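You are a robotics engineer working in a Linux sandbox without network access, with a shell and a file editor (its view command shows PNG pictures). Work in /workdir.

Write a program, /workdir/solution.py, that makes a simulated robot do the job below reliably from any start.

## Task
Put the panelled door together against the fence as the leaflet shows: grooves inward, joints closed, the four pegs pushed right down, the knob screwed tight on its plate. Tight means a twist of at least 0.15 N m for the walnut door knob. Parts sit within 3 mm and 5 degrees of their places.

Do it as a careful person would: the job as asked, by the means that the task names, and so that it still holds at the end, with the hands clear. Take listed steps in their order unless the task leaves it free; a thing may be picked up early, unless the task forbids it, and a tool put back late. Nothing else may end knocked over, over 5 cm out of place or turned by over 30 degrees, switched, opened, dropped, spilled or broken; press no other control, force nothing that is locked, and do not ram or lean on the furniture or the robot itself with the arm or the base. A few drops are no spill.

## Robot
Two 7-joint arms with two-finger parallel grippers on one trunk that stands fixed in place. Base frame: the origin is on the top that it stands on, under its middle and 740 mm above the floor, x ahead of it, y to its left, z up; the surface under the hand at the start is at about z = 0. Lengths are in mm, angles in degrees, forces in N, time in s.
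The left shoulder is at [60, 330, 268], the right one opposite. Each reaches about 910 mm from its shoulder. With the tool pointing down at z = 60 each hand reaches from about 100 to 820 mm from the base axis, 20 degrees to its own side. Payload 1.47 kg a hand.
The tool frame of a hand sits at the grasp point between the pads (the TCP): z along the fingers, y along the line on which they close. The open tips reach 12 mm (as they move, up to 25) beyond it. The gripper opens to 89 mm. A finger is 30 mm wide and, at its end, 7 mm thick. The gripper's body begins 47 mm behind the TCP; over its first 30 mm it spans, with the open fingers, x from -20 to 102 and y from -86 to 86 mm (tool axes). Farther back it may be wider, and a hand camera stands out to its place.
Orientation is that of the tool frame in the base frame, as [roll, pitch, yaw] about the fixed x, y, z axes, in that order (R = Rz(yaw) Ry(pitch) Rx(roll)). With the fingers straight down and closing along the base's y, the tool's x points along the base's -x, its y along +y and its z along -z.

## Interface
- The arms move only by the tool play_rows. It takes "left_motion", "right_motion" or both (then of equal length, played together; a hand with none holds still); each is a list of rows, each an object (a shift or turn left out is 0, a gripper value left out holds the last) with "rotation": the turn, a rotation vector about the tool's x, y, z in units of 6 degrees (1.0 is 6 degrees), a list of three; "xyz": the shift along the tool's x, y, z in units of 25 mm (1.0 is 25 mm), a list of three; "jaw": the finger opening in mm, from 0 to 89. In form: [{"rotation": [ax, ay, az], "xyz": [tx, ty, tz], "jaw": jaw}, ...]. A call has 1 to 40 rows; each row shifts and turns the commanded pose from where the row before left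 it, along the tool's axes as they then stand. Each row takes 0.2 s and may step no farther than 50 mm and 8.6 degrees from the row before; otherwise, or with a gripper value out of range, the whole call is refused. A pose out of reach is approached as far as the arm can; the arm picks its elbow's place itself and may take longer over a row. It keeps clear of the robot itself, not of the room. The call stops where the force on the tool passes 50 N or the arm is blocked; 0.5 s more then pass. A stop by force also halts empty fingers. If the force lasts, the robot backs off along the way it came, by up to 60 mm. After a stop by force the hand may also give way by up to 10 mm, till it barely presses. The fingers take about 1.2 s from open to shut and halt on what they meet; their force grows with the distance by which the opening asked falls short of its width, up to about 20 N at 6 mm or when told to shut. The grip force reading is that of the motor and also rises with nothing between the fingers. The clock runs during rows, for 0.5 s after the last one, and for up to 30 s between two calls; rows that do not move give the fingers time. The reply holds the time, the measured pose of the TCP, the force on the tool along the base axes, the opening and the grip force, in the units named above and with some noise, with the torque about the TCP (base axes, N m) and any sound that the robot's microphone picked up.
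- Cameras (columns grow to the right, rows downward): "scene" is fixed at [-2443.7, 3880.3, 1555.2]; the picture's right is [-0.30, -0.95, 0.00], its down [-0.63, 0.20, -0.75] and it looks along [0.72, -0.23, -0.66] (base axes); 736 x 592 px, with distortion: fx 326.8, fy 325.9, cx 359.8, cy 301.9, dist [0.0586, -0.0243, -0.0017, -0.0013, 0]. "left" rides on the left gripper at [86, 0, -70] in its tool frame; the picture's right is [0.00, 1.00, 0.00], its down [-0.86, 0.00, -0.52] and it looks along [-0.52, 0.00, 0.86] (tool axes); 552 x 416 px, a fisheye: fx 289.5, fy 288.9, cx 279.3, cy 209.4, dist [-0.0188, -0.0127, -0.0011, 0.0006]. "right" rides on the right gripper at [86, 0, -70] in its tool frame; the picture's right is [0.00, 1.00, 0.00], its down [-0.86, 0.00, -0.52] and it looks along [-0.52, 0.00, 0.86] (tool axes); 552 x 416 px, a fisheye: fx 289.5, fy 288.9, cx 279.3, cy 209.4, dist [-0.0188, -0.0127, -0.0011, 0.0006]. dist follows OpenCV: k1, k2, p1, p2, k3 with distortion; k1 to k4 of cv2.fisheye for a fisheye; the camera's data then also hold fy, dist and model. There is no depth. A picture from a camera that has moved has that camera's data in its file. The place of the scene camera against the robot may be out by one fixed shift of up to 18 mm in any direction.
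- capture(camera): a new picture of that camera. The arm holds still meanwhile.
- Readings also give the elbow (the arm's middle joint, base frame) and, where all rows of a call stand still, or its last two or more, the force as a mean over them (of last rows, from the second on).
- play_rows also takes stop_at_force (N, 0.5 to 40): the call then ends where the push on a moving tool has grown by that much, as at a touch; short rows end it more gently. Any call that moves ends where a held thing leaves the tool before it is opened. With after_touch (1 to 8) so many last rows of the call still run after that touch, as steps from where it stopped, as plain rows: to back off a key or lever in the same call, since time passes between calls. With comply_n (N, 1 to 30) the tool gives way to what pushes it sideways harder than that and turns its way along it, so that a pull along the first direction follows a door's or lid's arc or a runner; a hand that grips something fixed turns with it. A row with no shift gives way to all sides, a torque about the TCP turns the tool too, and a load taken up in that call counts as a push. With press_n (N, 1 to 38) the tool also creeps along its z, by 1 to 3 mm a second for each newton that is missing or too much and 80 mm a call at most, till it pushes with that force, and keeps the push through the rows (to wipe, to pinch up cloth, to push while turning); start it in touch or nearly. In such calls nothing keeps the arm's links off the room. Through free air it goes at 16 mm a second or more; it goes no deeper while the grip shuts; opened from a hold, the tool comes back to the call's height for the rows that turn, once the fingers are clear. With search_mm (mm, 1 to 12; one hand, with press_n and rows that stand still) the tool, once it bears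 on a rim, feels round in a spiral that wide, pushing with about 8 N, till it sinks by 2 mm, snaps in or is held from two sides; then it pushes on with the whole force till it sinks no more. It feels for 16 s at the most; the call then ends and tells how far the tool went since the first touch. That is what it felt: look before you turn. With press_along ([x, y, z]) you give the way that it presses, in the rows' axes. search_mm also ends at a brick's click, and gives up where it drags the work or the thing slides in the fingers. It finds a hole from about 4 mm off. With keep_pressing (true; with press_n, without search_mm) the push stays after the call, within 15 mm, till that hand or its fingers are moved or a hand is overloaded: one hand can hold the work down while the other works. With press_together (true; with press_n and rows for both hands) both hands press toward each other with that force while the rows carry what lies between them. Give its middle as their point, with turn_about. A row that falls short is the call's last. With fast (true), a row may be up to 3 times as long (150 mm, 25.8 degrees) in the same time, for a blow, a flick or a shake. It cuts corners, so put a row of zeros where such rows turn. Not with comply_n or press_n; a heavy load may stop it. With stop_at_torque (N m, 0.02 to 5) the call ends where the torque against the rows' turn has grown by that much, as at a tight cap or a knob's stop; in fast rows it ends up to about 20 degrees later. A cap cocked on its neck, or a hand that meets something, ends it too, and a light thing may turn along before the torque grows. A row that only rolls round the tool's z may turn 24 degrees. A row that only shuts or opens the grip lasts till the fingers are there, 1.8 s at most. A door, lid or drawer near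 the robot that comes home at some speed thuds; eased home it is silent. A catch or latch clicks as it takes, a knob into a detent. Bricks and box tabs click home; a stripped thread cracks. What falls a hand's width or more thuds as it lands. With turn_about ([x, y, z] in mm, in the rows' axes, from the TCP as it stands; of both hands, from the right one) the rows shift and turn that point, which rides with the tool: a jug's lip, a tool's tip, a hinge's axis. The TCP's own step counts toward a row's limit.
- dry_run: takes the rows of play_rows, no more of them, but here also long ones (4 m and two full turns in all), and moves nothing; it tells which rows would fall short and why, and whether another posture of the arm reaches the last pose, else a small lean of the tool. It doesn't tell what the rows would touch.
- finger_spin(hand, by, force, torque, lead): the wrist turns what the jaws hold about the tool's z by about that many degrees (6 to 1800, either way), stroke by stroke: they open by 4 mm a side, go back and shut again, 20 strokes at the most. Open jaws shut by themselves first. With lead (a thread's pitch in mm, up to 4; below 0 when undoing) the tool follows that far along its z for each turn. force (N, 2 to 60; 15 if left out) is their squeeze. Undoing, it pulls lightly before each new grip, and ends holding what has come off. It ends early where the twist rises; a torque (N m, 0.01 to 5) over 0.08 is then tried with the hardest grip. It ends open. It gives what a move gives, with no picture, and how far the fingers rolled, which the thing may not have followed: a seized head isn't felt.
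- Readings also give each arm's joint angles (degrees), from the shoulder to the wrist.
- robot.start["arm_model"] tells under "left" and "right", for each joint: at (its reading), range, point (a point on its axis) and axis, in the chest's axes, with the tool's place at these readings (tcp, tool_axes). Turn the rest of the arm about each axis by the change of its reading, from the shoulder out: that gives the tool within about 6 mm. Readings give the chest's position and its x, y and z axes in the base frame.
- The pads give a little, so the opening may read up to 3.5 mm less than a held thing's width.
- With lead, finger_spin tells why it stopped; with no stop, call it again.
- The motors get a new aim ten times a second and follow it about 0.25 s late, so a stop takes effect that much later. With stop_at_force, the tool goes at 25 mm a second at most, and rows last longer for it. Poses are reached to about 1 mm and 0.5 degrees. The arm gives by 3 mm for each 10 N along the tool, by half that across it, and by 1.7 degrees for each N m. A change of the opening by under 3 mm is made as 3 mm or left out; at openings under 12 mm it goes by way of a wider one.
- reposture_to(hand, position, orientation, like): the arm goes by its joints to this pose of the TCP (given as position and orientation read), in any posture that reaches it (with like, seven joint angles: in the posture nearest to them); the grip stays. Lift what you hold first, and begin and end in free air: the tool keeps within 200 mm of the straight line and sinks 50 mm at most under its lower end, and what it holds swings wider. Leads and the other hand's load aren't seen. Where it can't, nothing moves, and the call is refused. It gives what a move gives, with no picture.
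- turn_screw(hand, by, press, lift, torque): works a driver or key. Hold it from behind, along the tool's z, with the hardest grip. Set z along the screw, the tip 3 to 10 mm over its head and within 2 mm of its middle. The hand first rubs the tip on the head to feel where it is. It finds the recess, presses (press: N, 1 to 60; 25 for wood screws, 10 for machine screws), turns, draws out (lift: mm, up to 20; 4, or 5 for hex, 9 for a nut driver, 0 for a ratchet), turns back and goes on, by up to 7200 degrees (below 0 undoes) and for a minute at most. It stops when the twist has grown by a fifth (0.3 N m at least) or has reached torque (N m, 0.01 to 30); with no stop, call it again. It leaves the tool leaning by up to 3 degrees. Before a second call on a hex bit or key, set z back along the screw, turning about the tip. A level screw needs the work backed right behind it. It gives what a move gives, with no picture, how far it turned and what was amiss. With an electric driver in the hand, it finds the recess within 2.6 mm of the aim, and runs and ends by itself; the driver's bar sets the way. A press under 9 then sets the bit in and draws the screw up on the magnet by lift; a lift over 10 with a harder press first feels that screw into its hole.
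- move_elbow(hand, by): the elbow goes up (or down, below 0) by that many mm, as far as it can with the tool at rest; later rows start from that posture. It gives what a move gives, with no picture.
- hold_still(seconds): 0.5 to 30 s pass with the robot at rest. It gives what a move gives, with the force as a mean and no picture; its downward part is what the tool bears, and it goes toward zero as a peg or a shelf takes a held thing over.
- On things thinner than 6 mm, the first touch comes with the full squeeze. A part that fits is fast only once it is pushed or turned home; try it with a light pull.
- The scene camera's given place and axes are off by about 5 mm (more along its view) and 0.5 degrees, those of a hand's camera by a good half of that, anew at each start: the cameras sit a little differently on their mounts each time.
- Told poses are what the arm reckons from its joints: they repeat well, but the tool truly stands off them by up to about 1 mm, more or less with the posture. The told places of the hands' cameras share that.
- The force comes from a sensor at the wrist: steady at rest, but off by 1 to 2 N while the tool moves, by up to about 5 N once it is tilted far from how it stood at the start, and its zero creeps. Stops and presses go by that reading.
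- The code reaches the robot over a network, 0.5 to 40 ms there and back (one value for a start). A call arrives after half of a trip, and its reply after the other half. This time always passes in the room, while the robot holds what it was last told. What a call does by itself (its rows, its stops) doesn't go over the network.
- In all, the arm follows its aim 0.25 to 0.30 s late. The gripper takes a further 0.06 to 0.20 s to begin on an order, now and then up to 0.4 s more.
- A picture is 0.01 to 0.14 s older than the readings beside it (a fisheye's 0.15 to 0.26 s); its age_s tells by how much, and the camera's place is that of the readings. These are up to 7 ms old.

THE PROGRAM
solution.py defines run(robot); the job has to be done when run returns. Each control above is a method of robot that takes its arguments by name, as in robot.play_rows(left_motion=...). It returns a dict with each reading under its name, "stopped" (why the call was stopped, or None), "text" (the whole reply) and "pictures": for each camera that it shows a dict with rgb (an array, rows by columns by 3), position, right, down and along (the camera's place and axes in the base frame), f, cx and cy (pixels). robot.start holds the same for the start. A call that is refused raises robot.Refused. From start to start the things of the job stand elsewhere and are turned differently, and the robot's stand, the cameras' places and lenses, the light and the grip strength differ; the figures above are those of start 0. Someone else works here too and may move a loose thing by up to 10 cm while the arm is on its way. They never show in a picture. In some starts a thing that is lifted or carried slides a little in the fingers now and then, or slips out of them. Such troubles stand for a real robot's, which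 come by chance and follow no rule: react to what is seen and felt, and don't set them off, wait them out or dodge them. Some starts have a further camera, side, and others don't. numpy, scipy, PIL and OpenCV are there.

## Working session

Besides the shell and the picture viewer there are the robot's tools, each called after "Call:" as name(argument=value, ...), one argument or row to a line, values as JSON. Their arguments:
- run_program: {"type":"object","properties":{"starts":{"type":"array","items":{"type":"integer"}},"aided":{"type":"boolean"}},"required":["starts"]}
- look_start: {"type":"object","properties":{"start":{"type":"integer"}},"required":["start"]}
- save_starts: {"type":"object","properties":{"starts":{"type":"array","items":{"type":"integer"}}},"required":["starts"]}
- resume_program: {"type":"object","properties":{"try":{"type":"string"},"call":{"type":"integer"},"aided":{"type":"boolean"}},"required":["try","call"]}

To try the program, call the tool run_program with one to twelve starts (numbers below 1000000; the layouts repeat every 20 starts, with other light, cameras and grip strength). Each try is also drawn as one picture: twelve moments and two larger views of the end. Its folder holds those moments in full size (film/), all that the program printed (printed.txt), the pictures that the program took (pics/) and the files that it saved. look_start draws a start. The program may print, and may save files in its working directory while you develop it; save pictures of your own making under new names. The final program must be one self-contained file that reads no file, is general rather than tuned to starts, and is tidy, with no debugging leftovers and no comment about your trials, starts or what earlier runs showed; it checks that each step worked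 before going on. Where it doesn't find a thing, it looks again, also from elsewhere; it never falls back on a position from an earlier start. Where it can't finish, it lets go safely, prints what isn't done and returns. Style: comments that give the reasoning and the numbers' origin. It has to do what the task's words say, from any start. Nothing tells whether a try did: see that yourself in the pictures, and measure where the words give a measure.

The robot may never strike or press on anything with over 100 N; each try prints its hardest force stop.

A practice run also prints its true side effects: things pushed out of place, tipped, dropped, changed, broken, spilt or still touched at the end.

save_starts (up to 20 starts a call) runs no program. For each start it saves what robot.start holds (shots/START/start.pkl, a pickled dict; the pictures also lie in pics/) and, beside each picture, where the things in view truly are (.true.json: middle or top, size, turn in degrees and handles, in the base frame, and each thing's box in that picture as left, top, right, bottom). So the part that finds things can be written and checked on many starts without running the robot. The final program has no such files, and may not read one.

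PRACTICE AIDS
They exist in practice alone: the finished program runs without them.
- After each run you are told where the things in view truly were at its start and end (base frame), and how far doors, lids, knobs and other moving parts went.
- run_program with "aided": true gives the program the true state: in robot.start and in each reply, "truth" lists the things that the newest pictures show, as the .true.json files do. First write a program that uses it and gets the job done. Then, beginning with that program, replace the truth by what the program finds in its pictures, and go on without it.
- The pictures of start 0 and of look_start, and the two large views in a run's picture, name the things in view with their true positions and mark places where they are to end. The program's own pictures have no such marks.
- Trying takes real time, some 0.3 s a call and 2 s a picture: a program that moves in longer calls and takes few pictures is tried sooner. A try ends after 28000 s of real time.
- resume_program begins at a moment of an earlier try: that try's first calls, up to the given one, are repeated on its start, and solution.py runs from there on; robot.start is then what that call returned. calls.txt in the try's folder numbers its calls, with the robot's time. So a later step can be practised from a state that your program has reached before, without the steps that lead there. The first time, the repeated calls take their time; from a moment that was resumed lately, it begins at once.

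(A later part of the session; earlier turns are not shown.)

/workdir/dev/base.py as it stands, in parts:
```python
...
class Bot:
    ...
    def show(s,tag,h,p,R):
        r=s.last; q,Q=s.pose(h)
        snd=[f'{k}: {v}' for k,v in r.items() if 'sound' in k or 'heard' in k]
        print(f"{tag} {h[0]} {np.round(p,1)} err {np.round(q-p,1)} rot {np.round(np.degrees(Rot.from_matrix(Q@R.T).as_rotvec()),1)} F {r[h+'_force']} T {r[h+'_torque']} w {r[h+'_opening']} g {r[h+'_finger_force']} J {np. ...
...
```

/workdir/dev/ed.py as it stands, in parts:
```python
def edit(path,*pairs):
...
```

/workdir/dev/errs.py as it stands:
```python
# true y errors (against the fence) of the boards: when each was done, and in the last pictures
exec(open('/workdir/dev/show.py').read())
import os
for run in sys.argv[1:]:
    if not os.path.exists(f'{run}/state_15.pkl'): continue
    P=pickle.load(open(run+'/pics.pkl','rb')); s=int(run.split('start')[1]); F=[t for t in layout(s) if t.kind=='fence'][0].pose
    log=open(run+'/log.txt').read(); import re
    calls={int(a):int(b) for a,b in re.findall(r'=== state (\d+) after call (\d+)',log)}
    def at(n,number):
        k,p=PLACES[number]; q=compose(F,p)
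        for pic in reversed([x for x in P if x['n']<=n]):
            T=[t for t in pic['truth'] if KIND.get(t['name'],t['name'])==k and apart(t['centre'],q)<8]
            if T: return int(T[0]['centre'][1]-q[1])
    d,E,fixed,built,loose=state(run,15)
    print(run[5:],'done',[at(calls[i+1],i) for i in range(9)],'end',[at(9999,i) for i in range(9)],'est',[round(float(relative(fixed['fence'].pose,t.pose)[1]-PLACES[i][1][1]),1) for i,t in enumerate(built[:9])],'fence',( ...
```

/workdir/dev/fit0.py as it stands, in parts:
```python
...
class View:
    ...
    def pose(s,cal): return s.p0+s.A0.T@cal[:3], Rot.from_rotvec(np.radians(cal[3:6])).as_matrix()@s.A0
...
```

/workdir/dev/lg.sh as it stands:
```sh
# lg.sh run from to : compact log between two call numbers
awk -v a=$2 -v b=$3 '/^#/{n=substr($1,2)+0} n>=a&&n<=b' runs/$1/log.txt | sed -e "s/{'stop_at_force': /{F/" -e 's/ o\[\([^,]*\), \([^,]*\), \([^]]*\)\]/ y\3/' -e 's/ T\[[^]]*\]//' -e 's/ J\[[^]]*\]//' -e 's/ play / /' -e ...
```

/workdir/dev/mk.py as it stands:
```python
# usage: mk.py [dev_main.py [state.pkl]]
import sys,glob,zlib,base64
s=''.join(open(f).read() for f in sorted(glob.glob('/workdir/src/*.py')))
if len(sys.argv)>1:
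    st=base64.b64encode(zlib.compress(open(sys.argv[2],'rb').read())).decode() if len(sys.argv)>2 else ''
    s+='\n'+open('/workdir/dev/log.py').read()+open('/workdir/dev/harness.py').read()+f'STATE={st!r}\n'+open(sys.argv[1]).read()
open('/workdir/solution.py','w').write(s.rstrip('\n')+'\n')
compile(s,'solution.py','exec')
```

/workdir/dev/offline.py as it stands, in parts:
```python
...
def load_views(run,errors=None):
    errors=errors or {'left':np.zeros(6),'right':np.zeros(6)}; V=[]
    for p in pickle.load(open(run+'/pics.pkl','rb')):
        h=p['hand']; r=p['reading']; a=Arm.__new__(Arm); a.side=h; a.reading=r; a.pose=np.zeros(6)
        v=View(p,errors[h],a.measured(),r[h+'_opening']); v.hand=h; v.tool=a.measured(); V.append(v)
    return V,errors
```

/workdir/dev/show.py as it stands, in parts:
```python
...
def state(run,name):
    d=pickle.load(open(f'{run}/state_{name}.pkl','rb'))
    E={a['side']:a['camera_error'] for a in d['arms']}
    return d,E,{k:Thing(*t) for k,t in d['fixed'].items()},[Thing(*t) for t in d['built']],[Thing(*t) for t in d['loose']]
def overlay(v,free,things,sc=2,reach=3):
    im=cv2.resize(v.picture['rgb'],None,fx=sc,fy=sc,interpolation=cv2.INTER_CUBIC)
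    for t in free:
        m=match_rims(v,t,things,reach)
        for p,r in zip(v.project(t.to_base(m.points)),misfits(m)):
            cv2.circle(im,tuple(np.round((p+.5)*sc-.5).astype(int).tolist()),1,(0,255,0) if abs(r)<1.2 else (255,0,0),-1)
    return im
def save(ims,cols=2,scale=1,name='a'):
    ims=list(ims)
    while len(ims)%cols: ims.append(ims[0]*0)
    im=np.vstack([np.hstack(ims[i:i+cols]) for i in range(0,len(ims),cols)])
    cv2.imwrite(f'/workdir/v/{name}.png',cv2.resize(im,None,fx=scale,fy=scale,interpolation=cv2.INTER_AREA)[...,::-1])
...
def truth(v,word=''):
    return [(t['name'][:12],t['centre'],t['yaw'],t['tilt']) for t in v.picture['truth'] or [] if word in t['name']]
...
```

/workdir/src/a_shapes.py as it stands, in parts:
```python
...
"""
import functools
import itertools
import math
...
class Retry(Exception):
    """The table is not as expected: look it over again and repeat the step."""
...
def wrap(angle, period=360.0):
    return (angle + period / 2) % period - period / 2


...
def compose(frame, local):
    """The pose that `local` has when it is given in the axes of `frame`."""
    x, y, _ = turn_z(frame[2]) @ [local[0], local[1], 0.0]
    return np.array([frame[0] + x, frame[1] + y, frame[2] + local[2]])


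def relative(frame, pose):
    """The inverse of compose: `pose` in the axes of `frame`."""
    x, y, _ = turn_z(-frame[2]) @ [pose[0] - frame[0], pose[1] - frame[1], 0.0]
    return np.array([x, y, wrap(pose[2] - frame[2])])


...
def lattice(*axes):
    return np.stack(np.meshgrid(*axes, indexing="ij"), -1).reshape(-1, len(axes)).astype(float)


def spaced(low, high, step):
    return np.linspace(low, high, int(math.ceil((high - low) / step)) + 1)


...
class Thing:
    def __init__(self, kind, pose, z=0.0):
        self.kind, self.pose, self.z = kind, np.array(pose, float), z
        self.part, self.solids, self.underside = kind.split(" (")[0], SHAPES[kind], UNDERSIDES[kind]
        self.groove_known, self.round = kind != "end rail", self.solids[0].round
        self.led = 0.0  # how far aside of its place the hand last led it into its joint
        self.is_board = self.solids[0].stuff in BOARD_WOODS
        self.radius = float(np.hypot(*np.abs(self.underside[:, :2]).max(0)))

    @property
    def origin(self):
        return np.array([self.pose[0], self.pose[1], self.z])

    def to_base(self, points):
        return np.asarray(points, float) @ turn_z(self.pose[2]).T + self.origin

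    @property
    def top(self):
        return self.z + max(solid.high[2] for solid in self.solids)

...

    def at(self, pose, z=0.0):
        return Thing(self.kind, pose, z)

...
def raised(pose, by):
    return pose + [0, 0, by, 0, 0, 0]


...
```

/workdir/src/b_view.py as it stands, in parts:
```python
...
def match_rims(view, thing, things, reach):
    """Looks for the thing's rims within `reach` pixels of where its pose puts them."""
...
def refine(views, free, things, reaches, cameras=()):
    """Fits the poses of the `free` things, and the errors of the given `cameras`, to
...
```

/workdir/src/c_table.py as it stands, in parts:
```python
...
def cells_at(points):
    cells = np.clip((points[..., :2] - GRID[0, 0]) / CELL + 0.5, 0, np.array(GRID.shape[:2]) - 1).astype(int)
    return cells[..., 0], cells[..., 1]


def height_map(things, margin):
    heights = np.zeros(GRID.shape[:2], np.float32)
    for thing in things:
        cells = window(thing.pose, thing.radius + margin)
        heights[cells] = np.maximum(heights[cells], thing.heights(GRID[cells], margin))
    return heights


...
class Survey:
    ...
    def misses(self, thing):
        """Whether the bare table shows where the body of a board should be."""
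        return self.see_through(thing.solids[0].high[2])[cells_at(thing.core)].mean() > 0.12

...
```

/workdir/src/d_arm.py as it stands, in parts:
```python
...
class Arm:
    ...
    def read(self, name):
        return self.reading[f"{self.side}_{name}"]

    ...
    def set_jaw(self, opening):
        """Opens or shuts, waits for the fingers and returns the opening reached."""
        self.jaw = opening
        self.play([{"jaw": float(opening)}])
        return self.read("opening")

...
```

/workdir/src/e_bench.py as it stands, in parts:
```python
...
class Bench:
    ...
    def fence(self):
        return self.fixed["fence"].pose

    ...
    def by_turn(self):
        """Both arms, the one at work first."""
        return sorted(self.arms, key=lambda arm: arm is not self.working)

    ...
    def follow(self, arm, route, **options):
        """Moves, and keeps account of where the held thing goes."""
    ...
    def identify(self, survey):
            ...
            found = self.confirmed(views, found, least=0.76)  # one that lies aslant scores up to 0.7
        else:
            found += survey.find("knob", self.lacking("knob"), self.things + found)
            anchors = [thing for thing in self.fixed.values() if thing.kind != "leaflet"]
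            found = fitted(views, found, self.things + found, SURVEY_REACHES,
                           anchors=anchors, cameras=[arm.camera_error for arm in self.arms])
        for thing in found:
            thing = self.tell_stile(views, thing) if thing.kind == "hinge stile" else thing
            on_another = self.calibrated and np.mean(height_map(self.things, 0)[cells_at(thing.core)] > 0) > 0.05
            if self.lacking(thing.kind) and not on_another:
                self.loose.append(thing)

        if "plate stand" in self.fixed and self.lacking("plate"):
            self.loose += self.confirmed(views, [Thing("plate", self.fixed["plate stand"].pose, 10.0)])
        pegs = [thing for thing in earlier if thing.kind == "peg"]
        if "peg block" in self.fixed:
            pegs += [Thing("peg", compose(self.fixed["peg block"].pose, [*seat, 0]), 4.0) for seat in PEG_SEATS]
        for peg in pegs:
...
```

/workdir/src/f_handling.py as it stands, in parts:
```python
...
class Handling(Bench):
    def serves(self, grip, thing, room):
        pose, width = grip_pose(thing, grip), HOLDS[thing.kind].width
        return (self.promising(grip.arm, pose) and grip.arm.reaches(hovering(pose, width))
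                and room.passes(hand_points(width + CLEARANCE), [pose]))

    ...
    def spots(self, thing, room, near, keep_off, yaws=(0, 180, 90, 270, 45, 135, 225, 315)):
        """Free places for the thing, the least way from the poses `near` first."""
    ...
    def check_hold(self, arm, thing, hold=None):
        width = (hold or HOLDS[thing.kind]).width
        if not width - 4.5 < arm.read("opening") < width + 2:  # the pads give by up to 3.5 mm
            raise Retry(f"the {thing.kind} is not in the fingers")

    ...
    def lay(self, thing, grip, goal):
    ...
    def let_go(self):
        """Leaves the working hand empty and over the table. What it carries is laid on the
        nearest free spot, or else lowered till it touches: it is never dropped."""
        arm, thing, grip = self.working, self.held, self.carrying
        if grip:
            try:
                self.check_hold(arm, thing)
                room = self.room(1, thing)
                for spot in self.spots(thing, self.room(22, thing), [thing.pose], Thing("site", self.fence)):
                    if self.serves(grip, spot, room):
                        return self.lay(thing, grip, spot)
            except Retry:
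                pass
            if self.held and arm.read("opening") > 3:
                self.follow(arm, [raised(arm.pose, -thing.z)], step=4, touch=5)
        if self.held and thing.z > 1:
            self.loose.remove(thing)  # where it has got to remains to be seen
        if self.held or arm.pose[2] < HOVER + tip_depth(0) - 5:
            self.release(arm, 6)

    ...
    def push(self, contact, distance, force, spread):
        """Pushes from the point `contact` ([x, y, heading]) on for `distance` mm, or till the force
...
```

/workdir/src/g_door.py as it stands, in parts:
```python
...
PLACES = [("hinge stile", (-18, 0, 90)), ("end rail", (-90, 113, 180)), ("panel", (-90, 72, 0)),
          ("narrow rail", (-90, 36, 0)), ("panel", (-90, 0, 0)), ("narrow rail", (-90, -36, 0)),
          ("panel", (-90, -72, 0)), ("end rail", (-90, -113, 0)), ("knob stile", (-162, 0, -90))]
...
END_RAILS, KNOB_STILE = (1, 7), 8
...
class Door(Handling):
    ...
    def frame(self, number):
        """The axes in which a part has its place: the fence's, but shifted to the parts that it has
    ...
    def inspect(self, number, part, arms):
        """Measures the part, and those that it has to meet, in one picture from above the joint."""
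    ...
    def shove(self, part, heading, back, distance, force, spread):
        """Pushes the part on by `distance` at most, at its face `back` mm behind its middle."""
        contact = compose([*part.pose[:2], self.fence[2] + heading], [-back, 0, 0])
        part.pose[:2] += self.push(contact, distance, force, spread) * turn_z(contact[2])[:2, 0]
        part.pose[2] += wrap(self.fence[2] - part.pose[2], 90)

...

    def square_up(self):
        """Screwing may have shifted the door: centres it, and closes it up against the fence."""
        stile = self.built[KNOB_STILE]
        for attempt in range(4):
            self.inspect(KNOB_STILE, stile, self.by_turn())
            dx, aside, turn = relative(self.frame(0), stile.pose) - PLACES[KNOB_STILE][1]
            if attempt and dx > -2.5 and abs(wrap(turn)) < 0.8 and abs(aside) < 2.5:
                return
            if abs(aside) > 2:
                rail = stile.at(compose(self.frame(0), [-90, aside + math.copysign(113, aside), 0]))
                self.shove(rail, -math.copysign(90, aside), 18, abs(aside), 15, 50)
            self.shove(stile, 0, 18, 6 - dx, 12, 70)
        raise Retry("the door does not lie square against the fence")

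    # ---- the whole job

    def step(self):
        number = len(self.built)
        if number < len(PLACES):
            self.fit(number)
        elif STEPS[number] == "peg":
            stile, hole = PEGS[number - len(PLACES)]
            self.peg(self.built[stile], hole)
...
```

```bash
cd /workdir && python3 dev/errs.py runs/041_start1* 2>&1 | cut -c1-230; W=170 sh dev/lg.sh 041_start119 405 460 x | tail -50; cat dev/harness.py
```

```text
041_start106 done [0, 0, 2, 1, 1, 1, 0, 1, 1] end [1, 0, 1, 1, 1, 1, 1, 1, 0] est [2.8, 2.7, 1.9, 1.3, 1.2, 0.5, -0.2, 3.0, 1.4] fence [ 1.2 -0.3  0.1]
041_start109 done [0, 0, 0, 0, 1, 1, 0, 0, 0] end [0, 0, 0, 0, 0, 1, 1, 0, 1] est [0.5, 0.2, 0.1, 0.3, 0.9, 1.5, -0.5, 0.3, -0.4] fence [ 0.5 -0.7  0.1]
041_start110 done [0, 0, 0, 2, 1, 1, 2, 0, 1] end [0, 1, 1, 1, 1, 1, 2, 1, 1] est [-0.3, -1.0, -0.1, 2.1, 1.4, 1.4, 2.0, -0.1, 0.1] fence [ 0.2  0.1 -0.1]
041_start111 done [0, 0, 0, 0, -1, 0, -1, 0, 1] end [0, 0, -1, -1, 0, 0, 0, 0, 0] est [1.0, 1.0, 0.0, -0.3, -0.6, 0.2, -0.6, 1.6, -0.0] fence [ 0.1 -0.6  0. ]
041_start112 done [0, 0, -1, 0, 1, -1, 1, 1, 0] end [0, 0, 0, 0, 1, 1, 1, 0, 0] est [0.6, 0.2, -1.1, 0.2, 1.0, -0.5, 1.3, 0.4, 0.4] fence [0.1 0.4 0. ]
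041_start113 done [0, -1, 0, 1, 0, 0, -1, 0, 0] end [0, 0, 0, 1, 1, 1, 1, 0, 0] est [-1.1, 0.2, 0.3, 1.0, 0.4, 0.3, -0.2, 0.3, 0.7] fence [1.4 0.2 0.1]
041_start115 done [0, -1, -1, -1, 0, 0, 0, 0, 0] end [0, 0, -1, -1, 0, 0, 0, 0, 0] est [0.0, -0.2, -0.8, -0.6, 0.2, 0.2, -0.3, 0.5, 0.2] fence [ 1.2 -0.1  0.1]
041_start116 done [1, 0, 1, 1, 0, -1, 0, 0, 0] end [0, 0, 0, 0, 1, 1, 2, 0, 0] est [0.2, 0.6, 1.0, 1.1, 0.4, -0.5, 0.4, -0.1, 1.4] fence [ 0.4 -0.9 -0.1]
041_start117 done [0, 0, -1, 0, 1, 0, 0, 0, 0] end [0, 0, 0, 0, 1, 1, 1, 0, 0] est [0.9, 0.1, 0.2, 1.6, 1.9, 1.5, 0.9, 0.9, -0.3] fence [ 0.8 -0.8 -0.1]
041_start118 done [0, 1, 1, 0, 2, 1, 0, -1, -1] end [0, 0, -1, -1, -1, 0, 0, 0, -1] est [-0.4, -0.3, 0.5, 0.1, 2.4, 1.0, 0.6, -0.8, -1.1] fence [-0.  -1.1 -0.2]
041_start119 done [0, 0, -1, -1, 0, 0, 1, 0, 0] end [0, -2, -2, -2, -1, -1, 0, -1, -3] est [-0.0, -1.3, -1.2, -0.5, 0.1, 0.6, 1.0, -0.5, -0.7] fence [ 0.7 -0.1 -0.1]
#405 r t812.2 p[436.3,-418.9,67.8] y-2.0 F[0.0,-0.6,0.1] w27.2 g28.1 
#406 r t814.0 p[353.0,-187.0,67.3] y22.0 F[0.5,-0.4,0.4] w27.2 g27.7 
#407 r t815.8 p[326.1,-110.1,95.1] y29.8 F[0.4,-0.3,0.6] w27.2 g27.6 
#408 cap right -> pic 67
< plate[ 325.5 -111. -0. ]z18
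#409 r t817.2 p[324.5,-110.9,77.9] y29.8 F[0.1,-0.6,0.5] w27.2 g28.1 
#410 r {F4.0} t820.8 p[324.9,-110.5,63.2] y29.8 F[0.3,-0.2,0.8] w27.2 g28.0 stopped in row 16 (right hand): the force on the tool changed by as much as was asked; the com
> screw right
#411 fing r {'by': 1800,'lead': 1.0,'torque': 0.22} t884.8 p[323.2,-112.9,60.7] y-120.1 F[0.1,-0.3,0.2] w40.8 g0.1 {'fingers rolled': 1050.0,'strokes': 7}
#412 fing r {'by': 1800,'lead': 1.0,'torque': 0.22} t947.2 p[321.8,-112.8,58.8] y-120.7 F[0.4,0.2,0.4] w40.8 g0.0 {'fingers rolled': 900.0,'strokes': 6}
#413 fing r {'by': 1800,'lead': 1.0,'torque': 0.22} t970.4 p[322.2,-112.7,59.3] y71.1 F[0.7,0.2,0.1] w40.8 g0.1 the twist at the wrist rose to the torque asked for {'fing
#414 r t971.2 p[322.2,-112.7,59.3] y71.1 F[0.8,0.3,0.1] w40.8 g0.0 
#415 r t972.4 p[322.3,-113.0,84.8] y71.0 F[0.3,0.2,0.4] w40.8 g0.1 
> press_top knob[ 325.2 -110.1 29.8]z23 10
#416 r t974.1 p[324.9,-109.6,98.6] y71.0 F[0.5,0.1,0.1] w0.0 g17.4 
#417 r {F10.0} t977.7 p[325.1,-109.0,73.7] y71.1 F[0.4,-0.1,0.9] w0.0 g16.7 stopped in row 15 (right hand): the force on the tool changed by as much as was asked; the com
#418 r t979.1 p[325.2,-110.5,99.1] y71.0 F[0.6,-0.1,0.4] w0.0 g16.4 
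=== state 15 after call 418
> square_up
> inspect 8 knob stile[ 328.2 -110.6 -90.1] ..
#419 r t982.4 p[353.8,-109.9,95.2] y-0.1 F[0.6,-0.1,0.4] w60.0 g0.0 
#420 cap right -> pic 68
< knob stile[ 325.3 -112.4 -88.9]
 off 8 [-1.03 -0.11 1.18]
> push [ 307.26 -112.33 -0.06] 9.42282193301557 12 70
#421 r t984.6 p[286.8,-112.7,68.4] y-0.1 F[0.8,0.0,0.4] w70.0 g0.2 
#422 r {F8.0} t987.2 p[286.9,-112.4,21.8] y-0.1 F[0.5,0.0,0.6] w70.0 g0.1 
#423 r {F12.0} t989.8 p[295.1,-113.1,20.8] y0.1 F[-0.1,0.4,0.2] w70.0 g0.1 stopped in row 10 (right hand): the force on the tool changed by as much as was asked; the comm
#424 r t991.6 p[287.3,-111.6,69.6] y-0.1 F[0.9,0.3,0.1] w70.0 g0.1 
> inspect 8 knob stile[ 328.1 -112.4 -90.1] ..
#425 r t993.5 p[352.5,-112.3,95.5] y-0.2 F[0.7,0.2,0.1] w60.0 g0.0 
#426 cap right -> pic 69
< knob stile[ 328. -112.3 -90.1]
 off 8 [-0.18 -0.2 -0.05]
#427 r t996.6 p[387.9,-242.9,320.1] y15.0 F[0.5,0.0,0.1] w60.0 g0.0 
def dev_state(job,name):
    d={k:v for k,v in job.__dict__.items() if k not in('robot','arms','right','left','working','held','failed','carrying','survey','calibrate','get_up')}
    pk=lambda t:(t.kind,t.pose,t.z)
    d['fixed']={k:pk(t) for k,t in job.fixed.items()}; d['built']=[pk(t) for t in job.built]; d['loose']=[pk(t) for t in job.loose]
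    d['arms']=[{k:v for k,v in a.__dict__.items() if k not in('robot','reading')} for a in job.arms]; d['working']=job.working and job.working.side
    pickle.dump(d,open(f'state_{name}.pkl','wb')); job.robot.log('=== state',name,'after call',job.robot.n)
def dev_load(cls,spy,blob_):
    import zlib,base64
    d=pickle.loads(zlib.decompress(base64.b64decode(blob_))); job=cls.__new__(cls); job.robot=spy; arms=[]
    for a in d.pop('arms'):
        arm=Arm.__new__(Arm); arm.__dict__.update(a); arm.robot=spy; arm.reading=spy.start; arms.append(arm)
    job.failed=[]; job.carrying=None; job.table=d['clutter']==0; job.__dict__.update(d); job.arms=job.right,job.left=tuple(arms); job.held=None
    job.working={'right':arms[0],'left':arms[1],None:None}[d['working']]
    job.fixed={k:Thing(*t) for k,t in d['fixed'].items()}; job.built=[Thing(*t) for t in d['built']]; job.loose=[Thing(*t) for t in d['loose']]
    if 'right_position' not in spy.start:
        r=spy.play_rows(right_motion=[{}])
        for a in arms: a.reading=r
    for a in arms:
        if np.abs(a.measured()-a.pose)[:3].max()>5: a.pose=a.unwound(a.measured()); a.jaw=a.read('opening')
        a.goal=a.pose
    job.table=job.table*(GRID[...,0]>66)
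    for t in job.loose:
        if t.kind=='end rail' and apart(t.pose,job.fence)<160: t.groove_known=True
    job.working=min(arms,key=lambda a:a.pose[2])
    return job
def dev_trace(cls,spy,names):
    for n in names:
        def wrapit(f,n=n):
            def g(self,*a,**k):
                show=lambda x:(f'{x.kind}{x.pose.round(1)}'+(f'z{x.z:.0f}' if abs(x.z)>.5 else '') if isinstance(x,Thing) else x.side if isinstance(x,Arm) else f'G({x.arm.side},{x.offset:.1f},{x.turn})' if isinstance(x,Grip) else '..' if isinstance(x,(list,View,Hold,Survey)) else str(x))
                spy.log('>',n,*map(show,a))
                r=f(self,*a,**k)
                if n=='measure': spy.log('<',show(a[1]))
                if n=='inspect': spy.log('  off',a[0],np.array(r))
                if n=='look_down': spy.log('<',show(r))
                if n=='find_fallen': spy.log('  built',len(self.built),*map(show,self.loose))
                return r
            return g
        if hasattr(cls,n): setattr(cls,n,wrapit(getattr(cls,n)))
import sys
real_run=run
RESURVEY=False
def bare_arm(spy,side):
    a=Arm.__new__(Arm); a.robot=spy; a.side=side; a.reading=spy.start; a.shoulder=np.array([60,330 if side=='left' else -330,268.]); a.camera_error=np.zeros(6); a.jaw=0; a.pose=np.zeros(6); a.pose=a.unwound(a.measured()); return a
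```

```bash
cd /workdir && cat > v/ed1.py <<'EOF'
import sys; sys.path.insert(0,'dev')
from ed import edit
edit('a_shapes.py',
'''import functools
''','''import contextlib
import functools
''',
('''    @property
    def core(self):''','''    def at(self'''),
'''    def core(self, inset):
        """Points all over the top of a board's body, but `inset` mm in from its rim."""
        body = self.solids[0]
        spans = (spaced(body.low[k] + inset, body.high[k] - inset, 3) for k in (0, 1))
        return self.to_base(lattice(*spans, body.high[2:]))

''')
edit('c_table.py','cells_at(thing.core)','cells_at(thing.core(3))')
edit('e_bench.py',
'''            on_another = self.calibrated and np.mean(height_map(self.things, 0)[cells_at(thing.core)] > 0) > 0.05
''',
'''            # A tongue in its groove overlaps by 4.5 mm; what overlaps by more lies on top.
            on_another = self.calibrated and np.mean(height_map(self.things, 0)[cells_at(thing.core(7))] > 0) > 0.03
''')
edit('f_handling.py',
('''        if grip:
            try:''','''        if self.held and thing.z > 1:'''),
'''        if grip and arm.set_jaw(0) > 3:
            with contextlib.suppress(Retry):
                self.check_hold(arm, thing)
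                room = self.room(1, thing)
                for spot in self.spots(thing, self.room(22, thing), [thing.pose], Thing("site", self.fence)):
                    if self.serves(grip, spot, room):
                        return self.lay(thing, grip, spot)
            with contextlib.suppress(Retry):
                if self.held and arm.set_jaw(0) > 3:
                    self.follow(arm, [raised(arm.pose, -thing.z)], step=4, touch=5)
''')
edit('g_door.py',
('''    def square_up(self):''','''    # ---- the whole job'''),
'''    def square_up(self):
        """Screwing may have shifted or racked the door: centres its stiles, and closes it up against the fence."""
        for attempt in range(5):
            asides = []
            for number in (0, KNOB_STILE):
                stile = self.built[number]
                self.inspect(number, stile, self.by_turn())
                dx, aside, turn = relative(self.frame(0), stile.pose) - PLACES[number][1]
                asides.append(aside)
            # Hand and camera may never agree to 1.2 mm, so each attempt allows more.
            if attempt and dx > -2.5 and abs(wrap(turn)) < 0.8 and max(map(abs, asides)) < 0.8 + 0.4 * attempt:
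                return
            # The fence's arms cover the hinge stile's ends, so it is pushed by way of an end rail.
            for x, aside in zip((-62, PLACES[KNOB_STILE][1][0]), asides):
                if abs(aside) > 1.2:
                    side = np.sign(aside)
                    self.push(compose(self.frame(0), [x, 131 * side + aside, -90 * side]), abs(aside), 15, 14)
            self.shove(stile, 0, 18, 6 - dx, 12, 70)
        raise Retry("the door does not lie square against the fence")

''')
EOF
python3 v/ed1.py && grep -n "\.core" src/*.py dev/*.py; python3 dev/mk.py dev/m1.py runs/041_start119/state_15.pkl && awk 'length>120' src/*.py
```

```text
src/c_table.py:115:        return self.see_through(thing.solids[0].high[2])[cells_at(thing.core(3))].mean() > 0.12
src/e_bench.py:212:            on_another = self.calibrated and np.mean(height_map(self.things, 0)[cells_at(thing.core(7))] > 0) > 0.03
```

Call:
resume_program(
  try="041_start119",
  call=418,
  aided=true,
)

```text
start 119: the program ran to its end; ended at 1015 s after 19 calls; force stops 0; side effects: none; picture: runs/042_start119/film.png
truly, at the start (base frame, mm): hinge stile middle [368.0, 61.0, 9.0], turned 5.0 degrees; knob stile middle [353.0, 164.0, 14.0], turned 2.0 degrees; end rail middle [335.0, 241.0, 9.0], turned -15.0 degrees; narrow rail middle [400.0, -116.0, 9.0], turned 38.0 degrees; end rail middle [403.0, 387.0, 9.0], turned 77.0 degrees; narrow rail middle [546.0, -444.0, 9.0], turned 60.0 degrees; maple panel middle [202.0, -248.0, 9.0], turned -104.0 degrees; maple panel middle [318.0, -449.0, 9.0], turned 38.0 degrees; maple panel middle [368.0, -624.0, 9.0], turned -175.0 degrees; walnut peg middle [458.0, 287.0, 23.0], turned -90.0 degrees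; walnut peg middle [502.0, 287.0, 23.0], turned -90.0 degrees; walnut peg middle [458.0, 243.0, 23.0], turned -90.0 degrees; walnut peg middle [502.0, 243.0, 23.0], turned -90.0 degrees; brass knob plate middle [425.0, -510.0, 12.0], turned -90.0 degrees; walnut door knob middle [437.0, -418.0, 14.0], turned 75.0 degrees; door leaflet middle [631.0, -149.0, 133.0], turned -94.0 degrees
truly, at the end (base frame, mm): hinge stile middle [472.0, -110.0, 9.0], turned 90.0 degrees; knob stile middle [328.0, -110.0, 14.0], turned -90.0 degrees; end rail middle [400.0, 3.0, 9.0], turned -180.0 degrees; narrow rail middle [400.0, -76.0, 9.0], turned 0.0 degrees; end rail middle [400.0, -223.0, 9.0], turned 0.0 degrees; narrow rail middle [400.0, -147.0, 9.0], turned -180.0 degrees; maple panel middle [400.0, -40.0, 9.0], turned 0.0 degrees; maple panel middle [400.0, -111.0, 9.0], turned 0.0 degrees; maple panel middle [400.0, -182.0, 9.0], turned -180.0 degrees; walnut peg middle [468.0, 3.0, 19.0], turned -135.0 degrees; walnut peg middle [332.0, 3.0, 19.0], turned -75.0 degrees; walnut peg middle [468.0, -223.0, 19.0], turned -135.0 degrees; walnut peg middle [332.0, -223.0, 19.0], turned -74.0 degrees; brass knob plate middle [326.0, -110.0, 20.0], turned -90.0 degrees; walnut door knob middle [325.0, -110.0, 36.0], turned -95.0 degrees; door leaflet middle [631.0, -149.0, 133.0], turned -94.0 degrees
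The door is together.
real 60
```

```bash
cd /workdir && W=170 sh dev/lg.sh 042_start119 0 460 x | tail -50
```

```text
> square_up
> inspect 0 hinge stile[ 473.4 -110.2 89.8] ..
#1 r t982.4 p[420.8,-110.0,95.2] y0.1 F[0.6,0.2,0.4] w60.0 g0.1 
#2 cap right -> pic 0
< hinge stile[ 471. -110.3 90.6]
 off 0 [-1.53 0.41 0.57]
> inspect 8 knob stile[ 328.2 -110.6 -90.1] ..
#3 r t984.5 p[352.7,-110.4,94.5] y0.2 F[0.7,0.4,0.5] w60.0 g0.0 
#4 cap right -> pic 1
< knob stile[ 326. -112.6 -88.9]
 off 8 [-3.09 -0.85 1.07]
> push [ 328.54 -243.61 90. ] 1.8775387242015495 15 14
#5 r t988.9 p[328.8,-263.3,74.9] y89.8 F[0.7,0.2,0.3] w14.4 g0.2 
#6 r {F8.0} t991.5 p[328.4,-263.8,28.1] y90.3 F[0.6,0.3,0.3] w14.4 g0.0 
#7 r {F15.0} t993.5 p[329.0,-256.5,28.3] y89.8 F[0.7,-0.2,0.4] w14.4 g0.0 
#8 r t995.3 p[328.1,-263.5,74.8] y89.8 F[0.6,-0.1,0.3] w14.4 g0.1 
> push [ 307.97 -112.61 0. ] 8.560886348097057 12 70
#9 r t999.0 p[288.1,-112.6,68.7] y0.1 F[0.5,0.2,0.4] w69.6 g0.1 
#10 r {F8.0} t1001.6 p[287.9,-113.0,21.9] y0.2 F[0.7,0.5,0.0] w69.6 g0.0 
#11 r {F12.0} t1004.3 p[295.7,-112.7,20.8] y0.1 F[-0.5,0.7,0.2] w69.6 g0.1 stopped in row 11 (right hand): the force on the tool changed by as much as was asked; the comm
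#12 r t1006.1 p[287.5,-112.8,69.3] y0.1 F[0.3,0.1,0.1] w69.6 g0.1 
> inspect 0 hinge stile[ 471. -110.3 90.6] ..
#13 r t1008.2 p[420.6,-110.0,94.7] y0.0 F[0.5,0.2,0.2] w59.6 g0.1 
#14 cap right -> pic 2
#15 r t1009.7 p[420.2,-110.3,124.9] y0.0 F[0.7,-0.1,0.3] w59.6 g0.0 
#16 cap right -> pic 3
< hinge stile[ 472.2 -109.9 90.1]
 off 0 [-0.21 0.58 0.1 ]
> inspect 8 knob stile[ 328.7 -112.6 -90. ] ..
#17 r t1011.8 p[354.0,-113.3,94.2] y-0.1 F[0.6,0.4,0.1] w59.6 g0.0 
#18 cap right -> pic 4
< knob stile[ 328.4 -110.1 -90.1]
 off 8 [-0.64 0.06 -0.03]
#19 r t1015.1 p[388.8,-241.8,320.5] y15.0 F[0.4,0.0,0.1] w59.6 g0.1 
```

```bash
cd /workdir && python3 dev/mk.py dev/m2.py runs/041_start114/state_r439.pkl; cat runs/041_start114/printed.txt
```

```text
Looking again: the narrow rail has slipped out.
  at call 54 step 0
Looking again: the plate has slipped out.
  at call 437 step 13
Stopped: cannot find: plate. Not done: plate, knob.
  at call 496 step 13
real 1296
```

Call:
resume_program(
  try="041_start114",
  call=439,
  aided=true,
)

```text
start 114: the program ran to its end; ended at 1170 s after 108 calls; force stops 0; side effects: none; picture: runs/043_start114/film.png
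truly, at the start (base frame, mm): hinge stile middle [406.0, 0.0, 9.0], turned -1.0 degrees; knob stile middle [425.0, 62.0, 14.0], turned 3.0 degrees; end rail middle [287.0, -108.0, 9.0], turned -45.0 degrees; narrow rail middle [433.0, -112.0, 9.0], turned -96.0 degrees; end rail middle [317.0, 229.0, 9.0], turned -12.0 degrees; narrow rail middle [344.0, -304.0, 9.0], turned -149.0 degrees; maple panel middle [223.0, -280.0, 9.0], turned 88.0 degrees; maple panel middle [174.0, -442.0, 9.0], turned -28.0 degrees; maple panel middle [300.0, -578.0, 9.0], turned 113.0 degrees; walnut peg middle [458.0, 187.0, 23.0], turned -90.0 degrees; walnut peg middle [502.0, 187.0, 23.0], turned -90.0 degrees; walnut peg middle [458.0, 143.0, 23.0], turned -90.0 degrees; walnut peg middle [502.0, 143.0, 23.0], turned -90.0 degrees; brass knob plate middle [425.0, -610.0, 12.0], turned -90.0 degrees; walnut door knob middle [426.0, -410.0, 14.0], turned -42.0 degrees; door leaflet middle [634.0, -257.0, 133.0], turned -88.0 degrees
truly, at the end (base frame, mm): hinge stile middle [472.0, -210.0, 9.0], turned 90.0 degrees; knob stile middle [328.0, -210.0, 14.0], turned -90.0 degrees; end rail middle [400.0, -97.0, 9.0], turned 180.0 degrees; narrow rail middle [400.0, -246.0, 9.0], turned 180.0 degrees; end rail middle [400.0, -323.0, 9.0], turned 0.0 degrees; narrow rail middle [400.0, -175.0, 9.0], turned -180.0 degrees; maple panel middle [400.0, -139.0, 9.0], turned -179.0 degrees; maple panel middle [400.0, -282.0, 9.0], turned 0.0 degrees; maple panel middle [400.0, -211.0, 9.0], turned 180.0 degrees; walnut peg middle [468.0, -323.0, 19.0], turned -104.0 degrees; walnut peg middle [332.0, -324.0, 19.0], turned -74.0 degrees; walnut peg middle [468.0, -97.0, 19.0],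 turned -105.0 degrees; walnut peg middle [332.0, -97.0, 19.0], turned -75.0 degrees; brass knob plate middle [326.0, -210.0, 20.0], turned -94.0 degrees; walnut door knob middle [325.0, -210.0, 36.0], turned 115.0 degrees; narrow plane iron middle [350.0, 550.0, 17.0], turned -90.0 degrees
Looking again: the plate is not in the fingers.
  at call 25 step 13
The door is together.
real 423
```

```bash
cd /workdir && cat dev/show.py; W=150 sh dev/lg.sh 043_start114 0 30 x | tail -42;  W=150 sh dev/lg.sh 043_start114 88 120 x | grep -v '^#.* r ' | tail -22
```

```text
# show.py run state pic... : draws matches of the state's things on pictures
exec(open('/workdir/dev/offline.py').read())
def state(run,name):
    d=pickle.load(open(f'{run}/state_{name}.pkl','rb'))
    E={a['side']:a['camera_error'] for a in d['arms']}
    return d,E,{k:Thing(*t) for k,t in d['fixed'].items()},[Thing(*t) for t in d['built']],[Thing(*t) for t in d['loose']]
def overlay(v,free,things,sc=2,reach=3):
    im=cv2.resize(v.picture['rgb'],None,fx=sc,fy=sc,interpolation=cv2.INTER_CUBIC)
    for t in free:
        m=match_rims(v,t,things,reach)
        for p,r in zip(v.project(t.to_base(m.points)),misfits(m)):
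            cv2.circle(im,tuple(np.round((p+.5)*sc-.5).astype(int).tolist()),1,(0,255,0) if abs(r)<1.2 else (255,0,0),-1)
    return im
def save(ims,cols=2,scale=1,name='a'):
    ims=list(ims)
    while len(ims)%cols: ims.append(ims[0]*0)
    im=np.vstack([np.hstack(ims[i:i+cols]) for i in range(0,len(ims),cols)])
    cv2.imwrite(f'/workdir/v/{name}.png',cv2.resize(im,None,fx=scale,fy=scale,interpolation=cv2.INTER_AREA)[...,::-1])
class Dummy:
    def __init__(s): s.n=0; s.start={'right_position':0}; s.Refused=KeyError
    def log(s,*a): print(*a)
def job_of(run,name):
    d=pickle.load(open(f'{run}/state_{name}.pkl','rb')); job=Door.__new__(Door); job.robot=Dummy(); arms=[]
    for a in d.pop('arms'):
        arm=Arm.__new__(Arm); arm.__dict__.update(a); arm.robot=job.robot; arm.reading={f'{arm.side}_opening':arm.jaw}; arms.append(arm)
    job.failed=[]; job.carrying=None; job.table=d['clutter']==0; job.__dict__.update(d); job.arms=job.right,job.left=tuple(arms); job.held=None
    job.working={'right':arms[0],'left':arms[1],None:None}[d['working']]
    job.fixed={k:Thing(*t) for k,t in d['fixed'].items()}; job.built=[Thing(*t) for t in d['built']]; job.loose=[Thing(*t) for t in d['loose']]
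    return job
def rect(v,frame,z,xr,yr,s=.15,grid=5):
    g=np.stack(np.meshgrid(np.arange(*xr,s),np.arange(*yr,s),indexing='ij'),-1)[::-1,::-1]
    P=Thing('fence',frame).to_base(np.dstack([g,np.full(g.shape[:2],z)]))
    im=cv2.remap(v.picture['rgb'],v.project(P).astype(np.float32),None,cv2.INTER_CUBIC).copy()
    if grid:
      for x in range(int(np.ceil(xr[0]/grid))*grid,int(xr[1]),grid):
        for y in range(int(np.ceil(yr[0]/grid))*grid,int(yr[1]),grid):
            cv2.circle(im,(int(round((g[0,0,1]-y)/s)),int(round((g[0,0,0]-x)/s))),1,(255,0,0) if x%10 or y%10 else (255,255,0),-1)
    return im
def by_call(V,n): return [v for v in V if v.picture['n']==n][0]
def truth(v,word=''):
    return [(t['name'][:12],t['centre'],t['yaw'],t['tilt']) for t in v.picture['truth'] or [] if word in t['name']]
def run_views(run,name):
    d,E,fixed,built,loose=state(run,name); return load_views(run,E)[0],fixed,built,loose
> survey
#1 r t843.0 p[388.9,-242.0,319.7] y15.0 F[0.4,0.3,0.1] w8.0 g0.0 
#2 r t844.3 p[399.5,-169.3,319.7] y-0.2 F[0.4,0.1,0.1] w77.5 g0.1 
#3 cap right -> pic 0
#4 r t846.3 p[421.5,-432.6,319.8] y5.5 F[0.5,0.1,0.2] w88.9 g0.2 
#5 move r {'by': 60} t847.3 p[422.1,-431.8,320.0] y5.5 F[0.4,0.3,0.2] w88.9 g0.2 
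#6 r t849.2 p[440.8,-651.4,320.0] y10.3 F[0.5,0.2,0.0] w88.9 g0.0 
#7 cap right -> pic 1
#8 r t852.0 p[461.0,-650.7,320.5] y84.3 F[0.6,0.1,0.2] w88.9 g0.1 
#9 cap right -> pic 2
#10 r t855.0 p[445.8,-331.3,319.9] y23.1 F[0.5,0.2,0.3] w88.9 g0.1 
#11 r t856.6 p[440.5,-211.2,319.9] y0.0 F[0.5,0.1,0.1] w88.9 g0.1 
#12 cap right -> pic 3
#13 r t860.4 p[370.2,-351.3,320.3] y-79.9 F[0.6,0.4,-0.1] w88.9 g0.0 
#14 cap right -> pic 4
#15 r t863.0 p[387.7,-418.1,429.6] y-15.1 F[0.4,0.2,0.0] w88.9 g0.0 
#16 l t865.5 p[440.4,79.3,319.5] y0.3 F[-1.1,0.8,-0.3] w88.9 g0.2 
#17 cap left -> pic 5
#18 l t869.3 p[470.1,129.2,319.6] y-109.9 F[-1.2,0.7,-0.3] w88.9 g0.0 
#19 cap left -> pic 6
> identify ..
> find_fallen ..
 built 13 knob[ 430.7 -420.6 -0.1] plate[ 405.1 -524.5 0. ]
> plate
> take plate[ 405.1 -524.5 0. ] G(right,0.0,180)
#20 l t875.3 p[388.9,417.9,429.9] y14.8 F[-1.1,0.6,-0.5] w88.9 g0.0 
#21 r t877.2 p[387.4,-241.9,320.2] y15.2 F[0.1,0.4,0.2] w88.9 g0.1 
#22 r t881.0 p[405.0,-525.4,75.2] y0.1 F[0.2,0.3,0.2] w35.7 g0.1 
#23 cap right -> pic 7
< plate[ 404.9 -524.6 0. ]
> seize plate[ 404.9 -524.6 0. ] G(right,0.0,180)
#24 r {F8.0} t883.8 p[405.3,-524.6,25.6] y0.0 F[0.2,0.3,0.2] w35.7 g0.0 
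#25 r t885.3 p[405.3,-524.7,25.6] y0.0 F[0.2,0.3,0.2] w0.0 g20.8 
RETRY the plate is not in the fingers build>step>plate>hold_over>fetch>take>seize>check_hold
> let_go
#26 r t886.8 p[405.3,-524.7,25.6] y0.0 F[0.3,0.4,0.1] w8.0 g0.0 
#27 r t888.2 p[405.1,-524.1,74.8] y0.0 F[0.3,0.2,0.0] w8.0 g0.2 
=== state r27 after call 27
> survey
#28 r t890.1 p[390.6,-281.6,74.4] y12.8 F[0.1,0.2,0.0] w8.0 g0.0 
#29 r t892.7 p[388.7,-241.2,319.9] y14.8 F[0.3,0.1,0.0] w8.0 g0.0 
#30 r t894.0 p[399.4,-169.1,319.7] y0.0 F[0.2,0.5,0.1] w88.9 g0.0 
#94 l t1140.3 p[387.8,242.3,319.5] y-15.1 F[-1.3,1.5,0.3] w88.9 g0.0 
#95 l t1144.5 p[327.4,-58.5,74.8] y-89.8 F[-1.4,1.6,0.2] w14.4 g0.1 
#96 l {F8.0} t1147.0 p[327.8,-58.9,27.6] y-89.7 F[-1.4,1.5,0.2] w14.4 g0.1 
#97 l {F15.0} t1149.0 p[327.8,-64.9,28.4] y-90.2 F[-1.3,2.0,-0.1] w14.4 g0.0 
#98 l t1150.7 p[328.0,-58.7,75.2] y-90.2 F[-1.3,1.5,0.0] w14.4 g0.1 
> push [ 310.73 -209.96 0.04] 5.541608624657528 12 70
#99 l t1154.3 p[290.3,-210.5,68.6] y0.1 F[-1.3,1.4,0.2] w69.9 g0.1 
#100 l {F8.0} t1156.9 p[290.8,-209.7,22.1] y0.0 F[-1.3,1.4,0.2] w69.9 g0.0 
#101 l {F12.0} t1159.4 p[295.3,-210.8,21.6] y-0.1 F[-9.1,2.4,2.0] w70.3 g1.4 
#102 l t1161.2 p[290.4,-209.6,68.5] y-0.1 F[-1.4,1.4,0.2] w69.9 g0.1 
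> inspect 0 hinge stile[ 472.2 -210.7 90. ] ..
#103 l t1163.2 p[420.3,-210.6,94.8] y-0.1 F[-1.3,1.5,0.2] w60.0 g0.0 
#104 cap left -> pic 24
< hinge stile[ 470.9 -210.6 90.2]
 off 0 [-0.26 0.71 -0.03]
> inspect 8 knob stile[ 328.3 -209.9 270. ] ..
#105 l t1165.2 p[353.1,-210.1,95.5] y0.3 F[-1.3,1.4,0.3] w60.0 g0.0 
#106 cap left -> pic 25
< knob stile[ 327.2 -210.9 270.1]
 off 8 [-1.43 -0.33 -0.09]
#107 l t1168.0 p[385.0,200.9,94.6] y-13.7 F[-1.4,1.3,0.1] w60.0 g0.0 
#108 l t1170.3 p[387.9,242.7,319.0] y-14.9 F[-1.2,1.3,0.1] w60.0 g0.0 
```

```bash
cd /workdir && W=150 sh dev/lg.sh 043_start114 44 62 x | tail -42; cat > v/t_sq.py <<'EOF'
exec(open('/workdir/dev/show.py').read())
ims=[]
for run,src,pics in (('runs/042_start119','runs/041_start119',(0,2,3)),('runs/043_start114','runs/043_start114',(22,24))):
    d,E,fixed,built,loose=state(src,15)
    V=load_views(run,E)[0]
    for p in pics:
        v=V[p]; things=[*fixed.values(),*built]
        free=[built[0],fixed['fence']]
        sh=refine([v],free,things,(7,4,3))
        m=match_rims(v,built[0],things,3)
        print(run,p,np.round(sh,2),[(int((m.sought==r).sum()),int((m.roles==r).sum())) for r in range(3)],built[0].pose.round(1),fixed['fence'].pose.round(1),truth(v,'hinge'),truth(v,'plate'))
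        ims.append(overlay(v,free,things)[:620])
save(ims[:2]+ims[3:5],scale=.75)
V=load_views('runs/043_start114',E)[0]
for v in V[:18]: print(v.picture['n'],truth(v,'plate'))
EOF
python3 v/t_sq.py
```

```text
#44 cap left -> pic 13
#45 l t917.8 p[470.7,129.0,320.3] y-110.2 F[-1.3,1.0,-0.5] w88.9 g0.1 
#46 cap left -> pic 14
> identify ..
> find_fallen ..
 built 13 knob[ 430.7 -420.4 -0.1] plate[ 481.3 -546.1 -0. ]
> plate
> take plate[ 481.3 -546.1 -0. ] G(right,0.0,180)
#47 l t923.5 p[388.1,418.0,429.9] y15.0 F[-1.3,0.9,-0.6] w88.9 g0.0 
#48 r t925.5 p[387.5,-242.0,319.3] y14.9 F[0.0,0.2,0.1] w88.9 g0.1 
#49 r t929.6 p[481.8,-546.2,75.6] y0.0 F[0.1,0.4,0.2] w36.1 g0.0 
#50 cap right -> pic 15
< plate[ 481.5 -546.2 0. ]
> seize plate[ 481.5 -546.2 0. ] G(right,0.0,180)
#51 r {F8.0} t932.4 p[481.9,-546.2,25.8] y-0.1 F[0.1,0.4,0.2] w36.1 g0.1 
#52 r t933.8 p[481.9,-546.2,25.8] y-0.1 F[0.2,0.5,0.6] w25.8 g24.6 
#53 r t934.7 p[481.4,-546.7,58.1] y-0.1 F[0.2,0.3,0.0] w25.8 g24.6 
#54 r t936.7 p[358.9,-286.2,56.6] y0.0 F[0.3,0.0,-0.2] w25.8 g25.0 
#55 r t938.5 p[324.8,-211.7,81.6] y0.0 F[0.2,0.4,-0.1] w25.8 g24.8 
> thread right knob stile[ 328.5 -211.2 270. ] (0.0,-3.0) 18.0 28.7
#56 cap right -> pic 16
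< knob stile[ 328.5 -211.5 270. ]
#57 r t939.7 p[325.7,-210.9,65.9] y0.0 F[0.3,0.2,-0.1] w25.8 g25.3 
#58 r {F4.0} t942.6 p[326.1,-210.9,49.2] y0.0 F[0.4,0.2,-0.1] w25.8 g24.9 
#59 r {F15.0} t944.0 p[326.4,-210.7,43.3] y0.0 F[-1.7,-0.8,6.2] w25.8 g24.7 
#60 r t945.5 p[326.2,-210.8,43.2] y0.0 F[0.3,0.6,0.0] w36.9 g0.0 
#61 r t946.9 p[326.5,-210.8,74.3] y0.0 F[0.3,0.5,0.0] w36.9 g0.0 
#62 cap right -> pic 17
< plate[ 325.8 -211.2 360. ]z18
=== state 14 after call 62
> knob
> take knob[ 430.7 -420.4 -0.1] G(right,0.0,180)
runs/042_start119 0 [1.   0.95] [(80, 80), (4, 2), (14, 12)] [ 471.  -110.3   90.6] [ 490.5 -110.1    0. ] [('hinge stile', [471.0, -110.0, 9.0], 91.0, 0)] [('brass knob p', [323.0, -113.0, 20.0], -89.0, 0)]
runs/042_start119 2 [0.   0.95] [(3, 3), (2, 2), (14, 14)] [ 472.3 -110.2   90. ] [ 490.7 -110.1   -0. ] [('hinge stile', [472.0, -110.0, 9.0], 90.0, 0)] [('brass knob p', [326.0, -110.0, 20.0], -90.0, 0)]
runs/042_start119 3 [0.   0.96] [(2, 2), (4, 4), (13, 13)] [ 472.1 -110.    90. ] [ 490.4 -109.9   -0. ] [('hinge stile', [472.0, -110.0, 9.0], 90.0, 0)] [('brass knob p', [326.0, -110.0, 20.0], -90.0, 0)]
runs/043_start114 22 [0.8  0.95] [(5, 4), (3, 3), (13, 13)] [ 472.2 -210.7   90. ] [ 490.3 -210.7    0. ] [('hinge stile', [472.0, -210.0, 9.0], 90.0, 0)] [('brass knob p', [326.0, -210.0, 20.0], -94.0, 0)]
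runs/043_start114 24 [1.   0.96] [(5, 5), (4, 4), (15, 14)] [ 470.9 -210.6   90.2] [ 489.2 -210.6    0.2] [('hinge stile', [472.0, -210.0, 9.0], 90.0, 0)] [('brass knob p', [326.0, -210.0, 20.0], -94.0, 0)]
3 [('brass knob p', [405.0, -524.0, 2.0], -93.0, 0)]
7 [('brass knob p', [405.0, -524.0, 2.0], -93.0, 0)]
9 [('brass knob p', [405.0, -524.0, 2.0], -93.0, 0)]
12 [('brass knob p', [405.0, -524.0, 2.0], -93.0, 0)]
14 [('brass knob p', [405.0, -524.0, 2.0], -93.0, 0)]
17 [('brass knob p', [405.0, -524.0, 2.0], -93.0, 0)]
19 [('brass knob p', [405.0, -524.0, 2.0], -93.0, 0)]
23 [('brass knob p', [405.0, -524.0, 2.0], -93.0, 0)]
31 [('brass knob p', [482.0, -546.0, 2.0], -94.0, 0)]
34 [('brass knob p', [482.0, -546.0, 2.0], -94.0, 0)]
36 [('brass knob p', [482.0, -546.0, 2.0], -94.0, 0)]
39 [('brass knob p', [482.0, -546.0, 2.0], -94.0, 0)]
41 [('brass knob p', [482.0, -546.0, 2.0], -94.0, 0)]
44 [('brass knob p', [482.0, -546.0, 2.0], -94.0, 0)]
46 [('brass knob p', [482.0, -546.0, 2.0], -94.0, 0)]
50 [('brass knob p', [482.0, -546.0, 2.0], -94.0, 0)]
56 [('brass knob p', [325.0, -212.0, 58.0], -94.0, 0)]
62 [('brass knob p', [326.0, -211.0, 20.0], -94.0, 0)]
```

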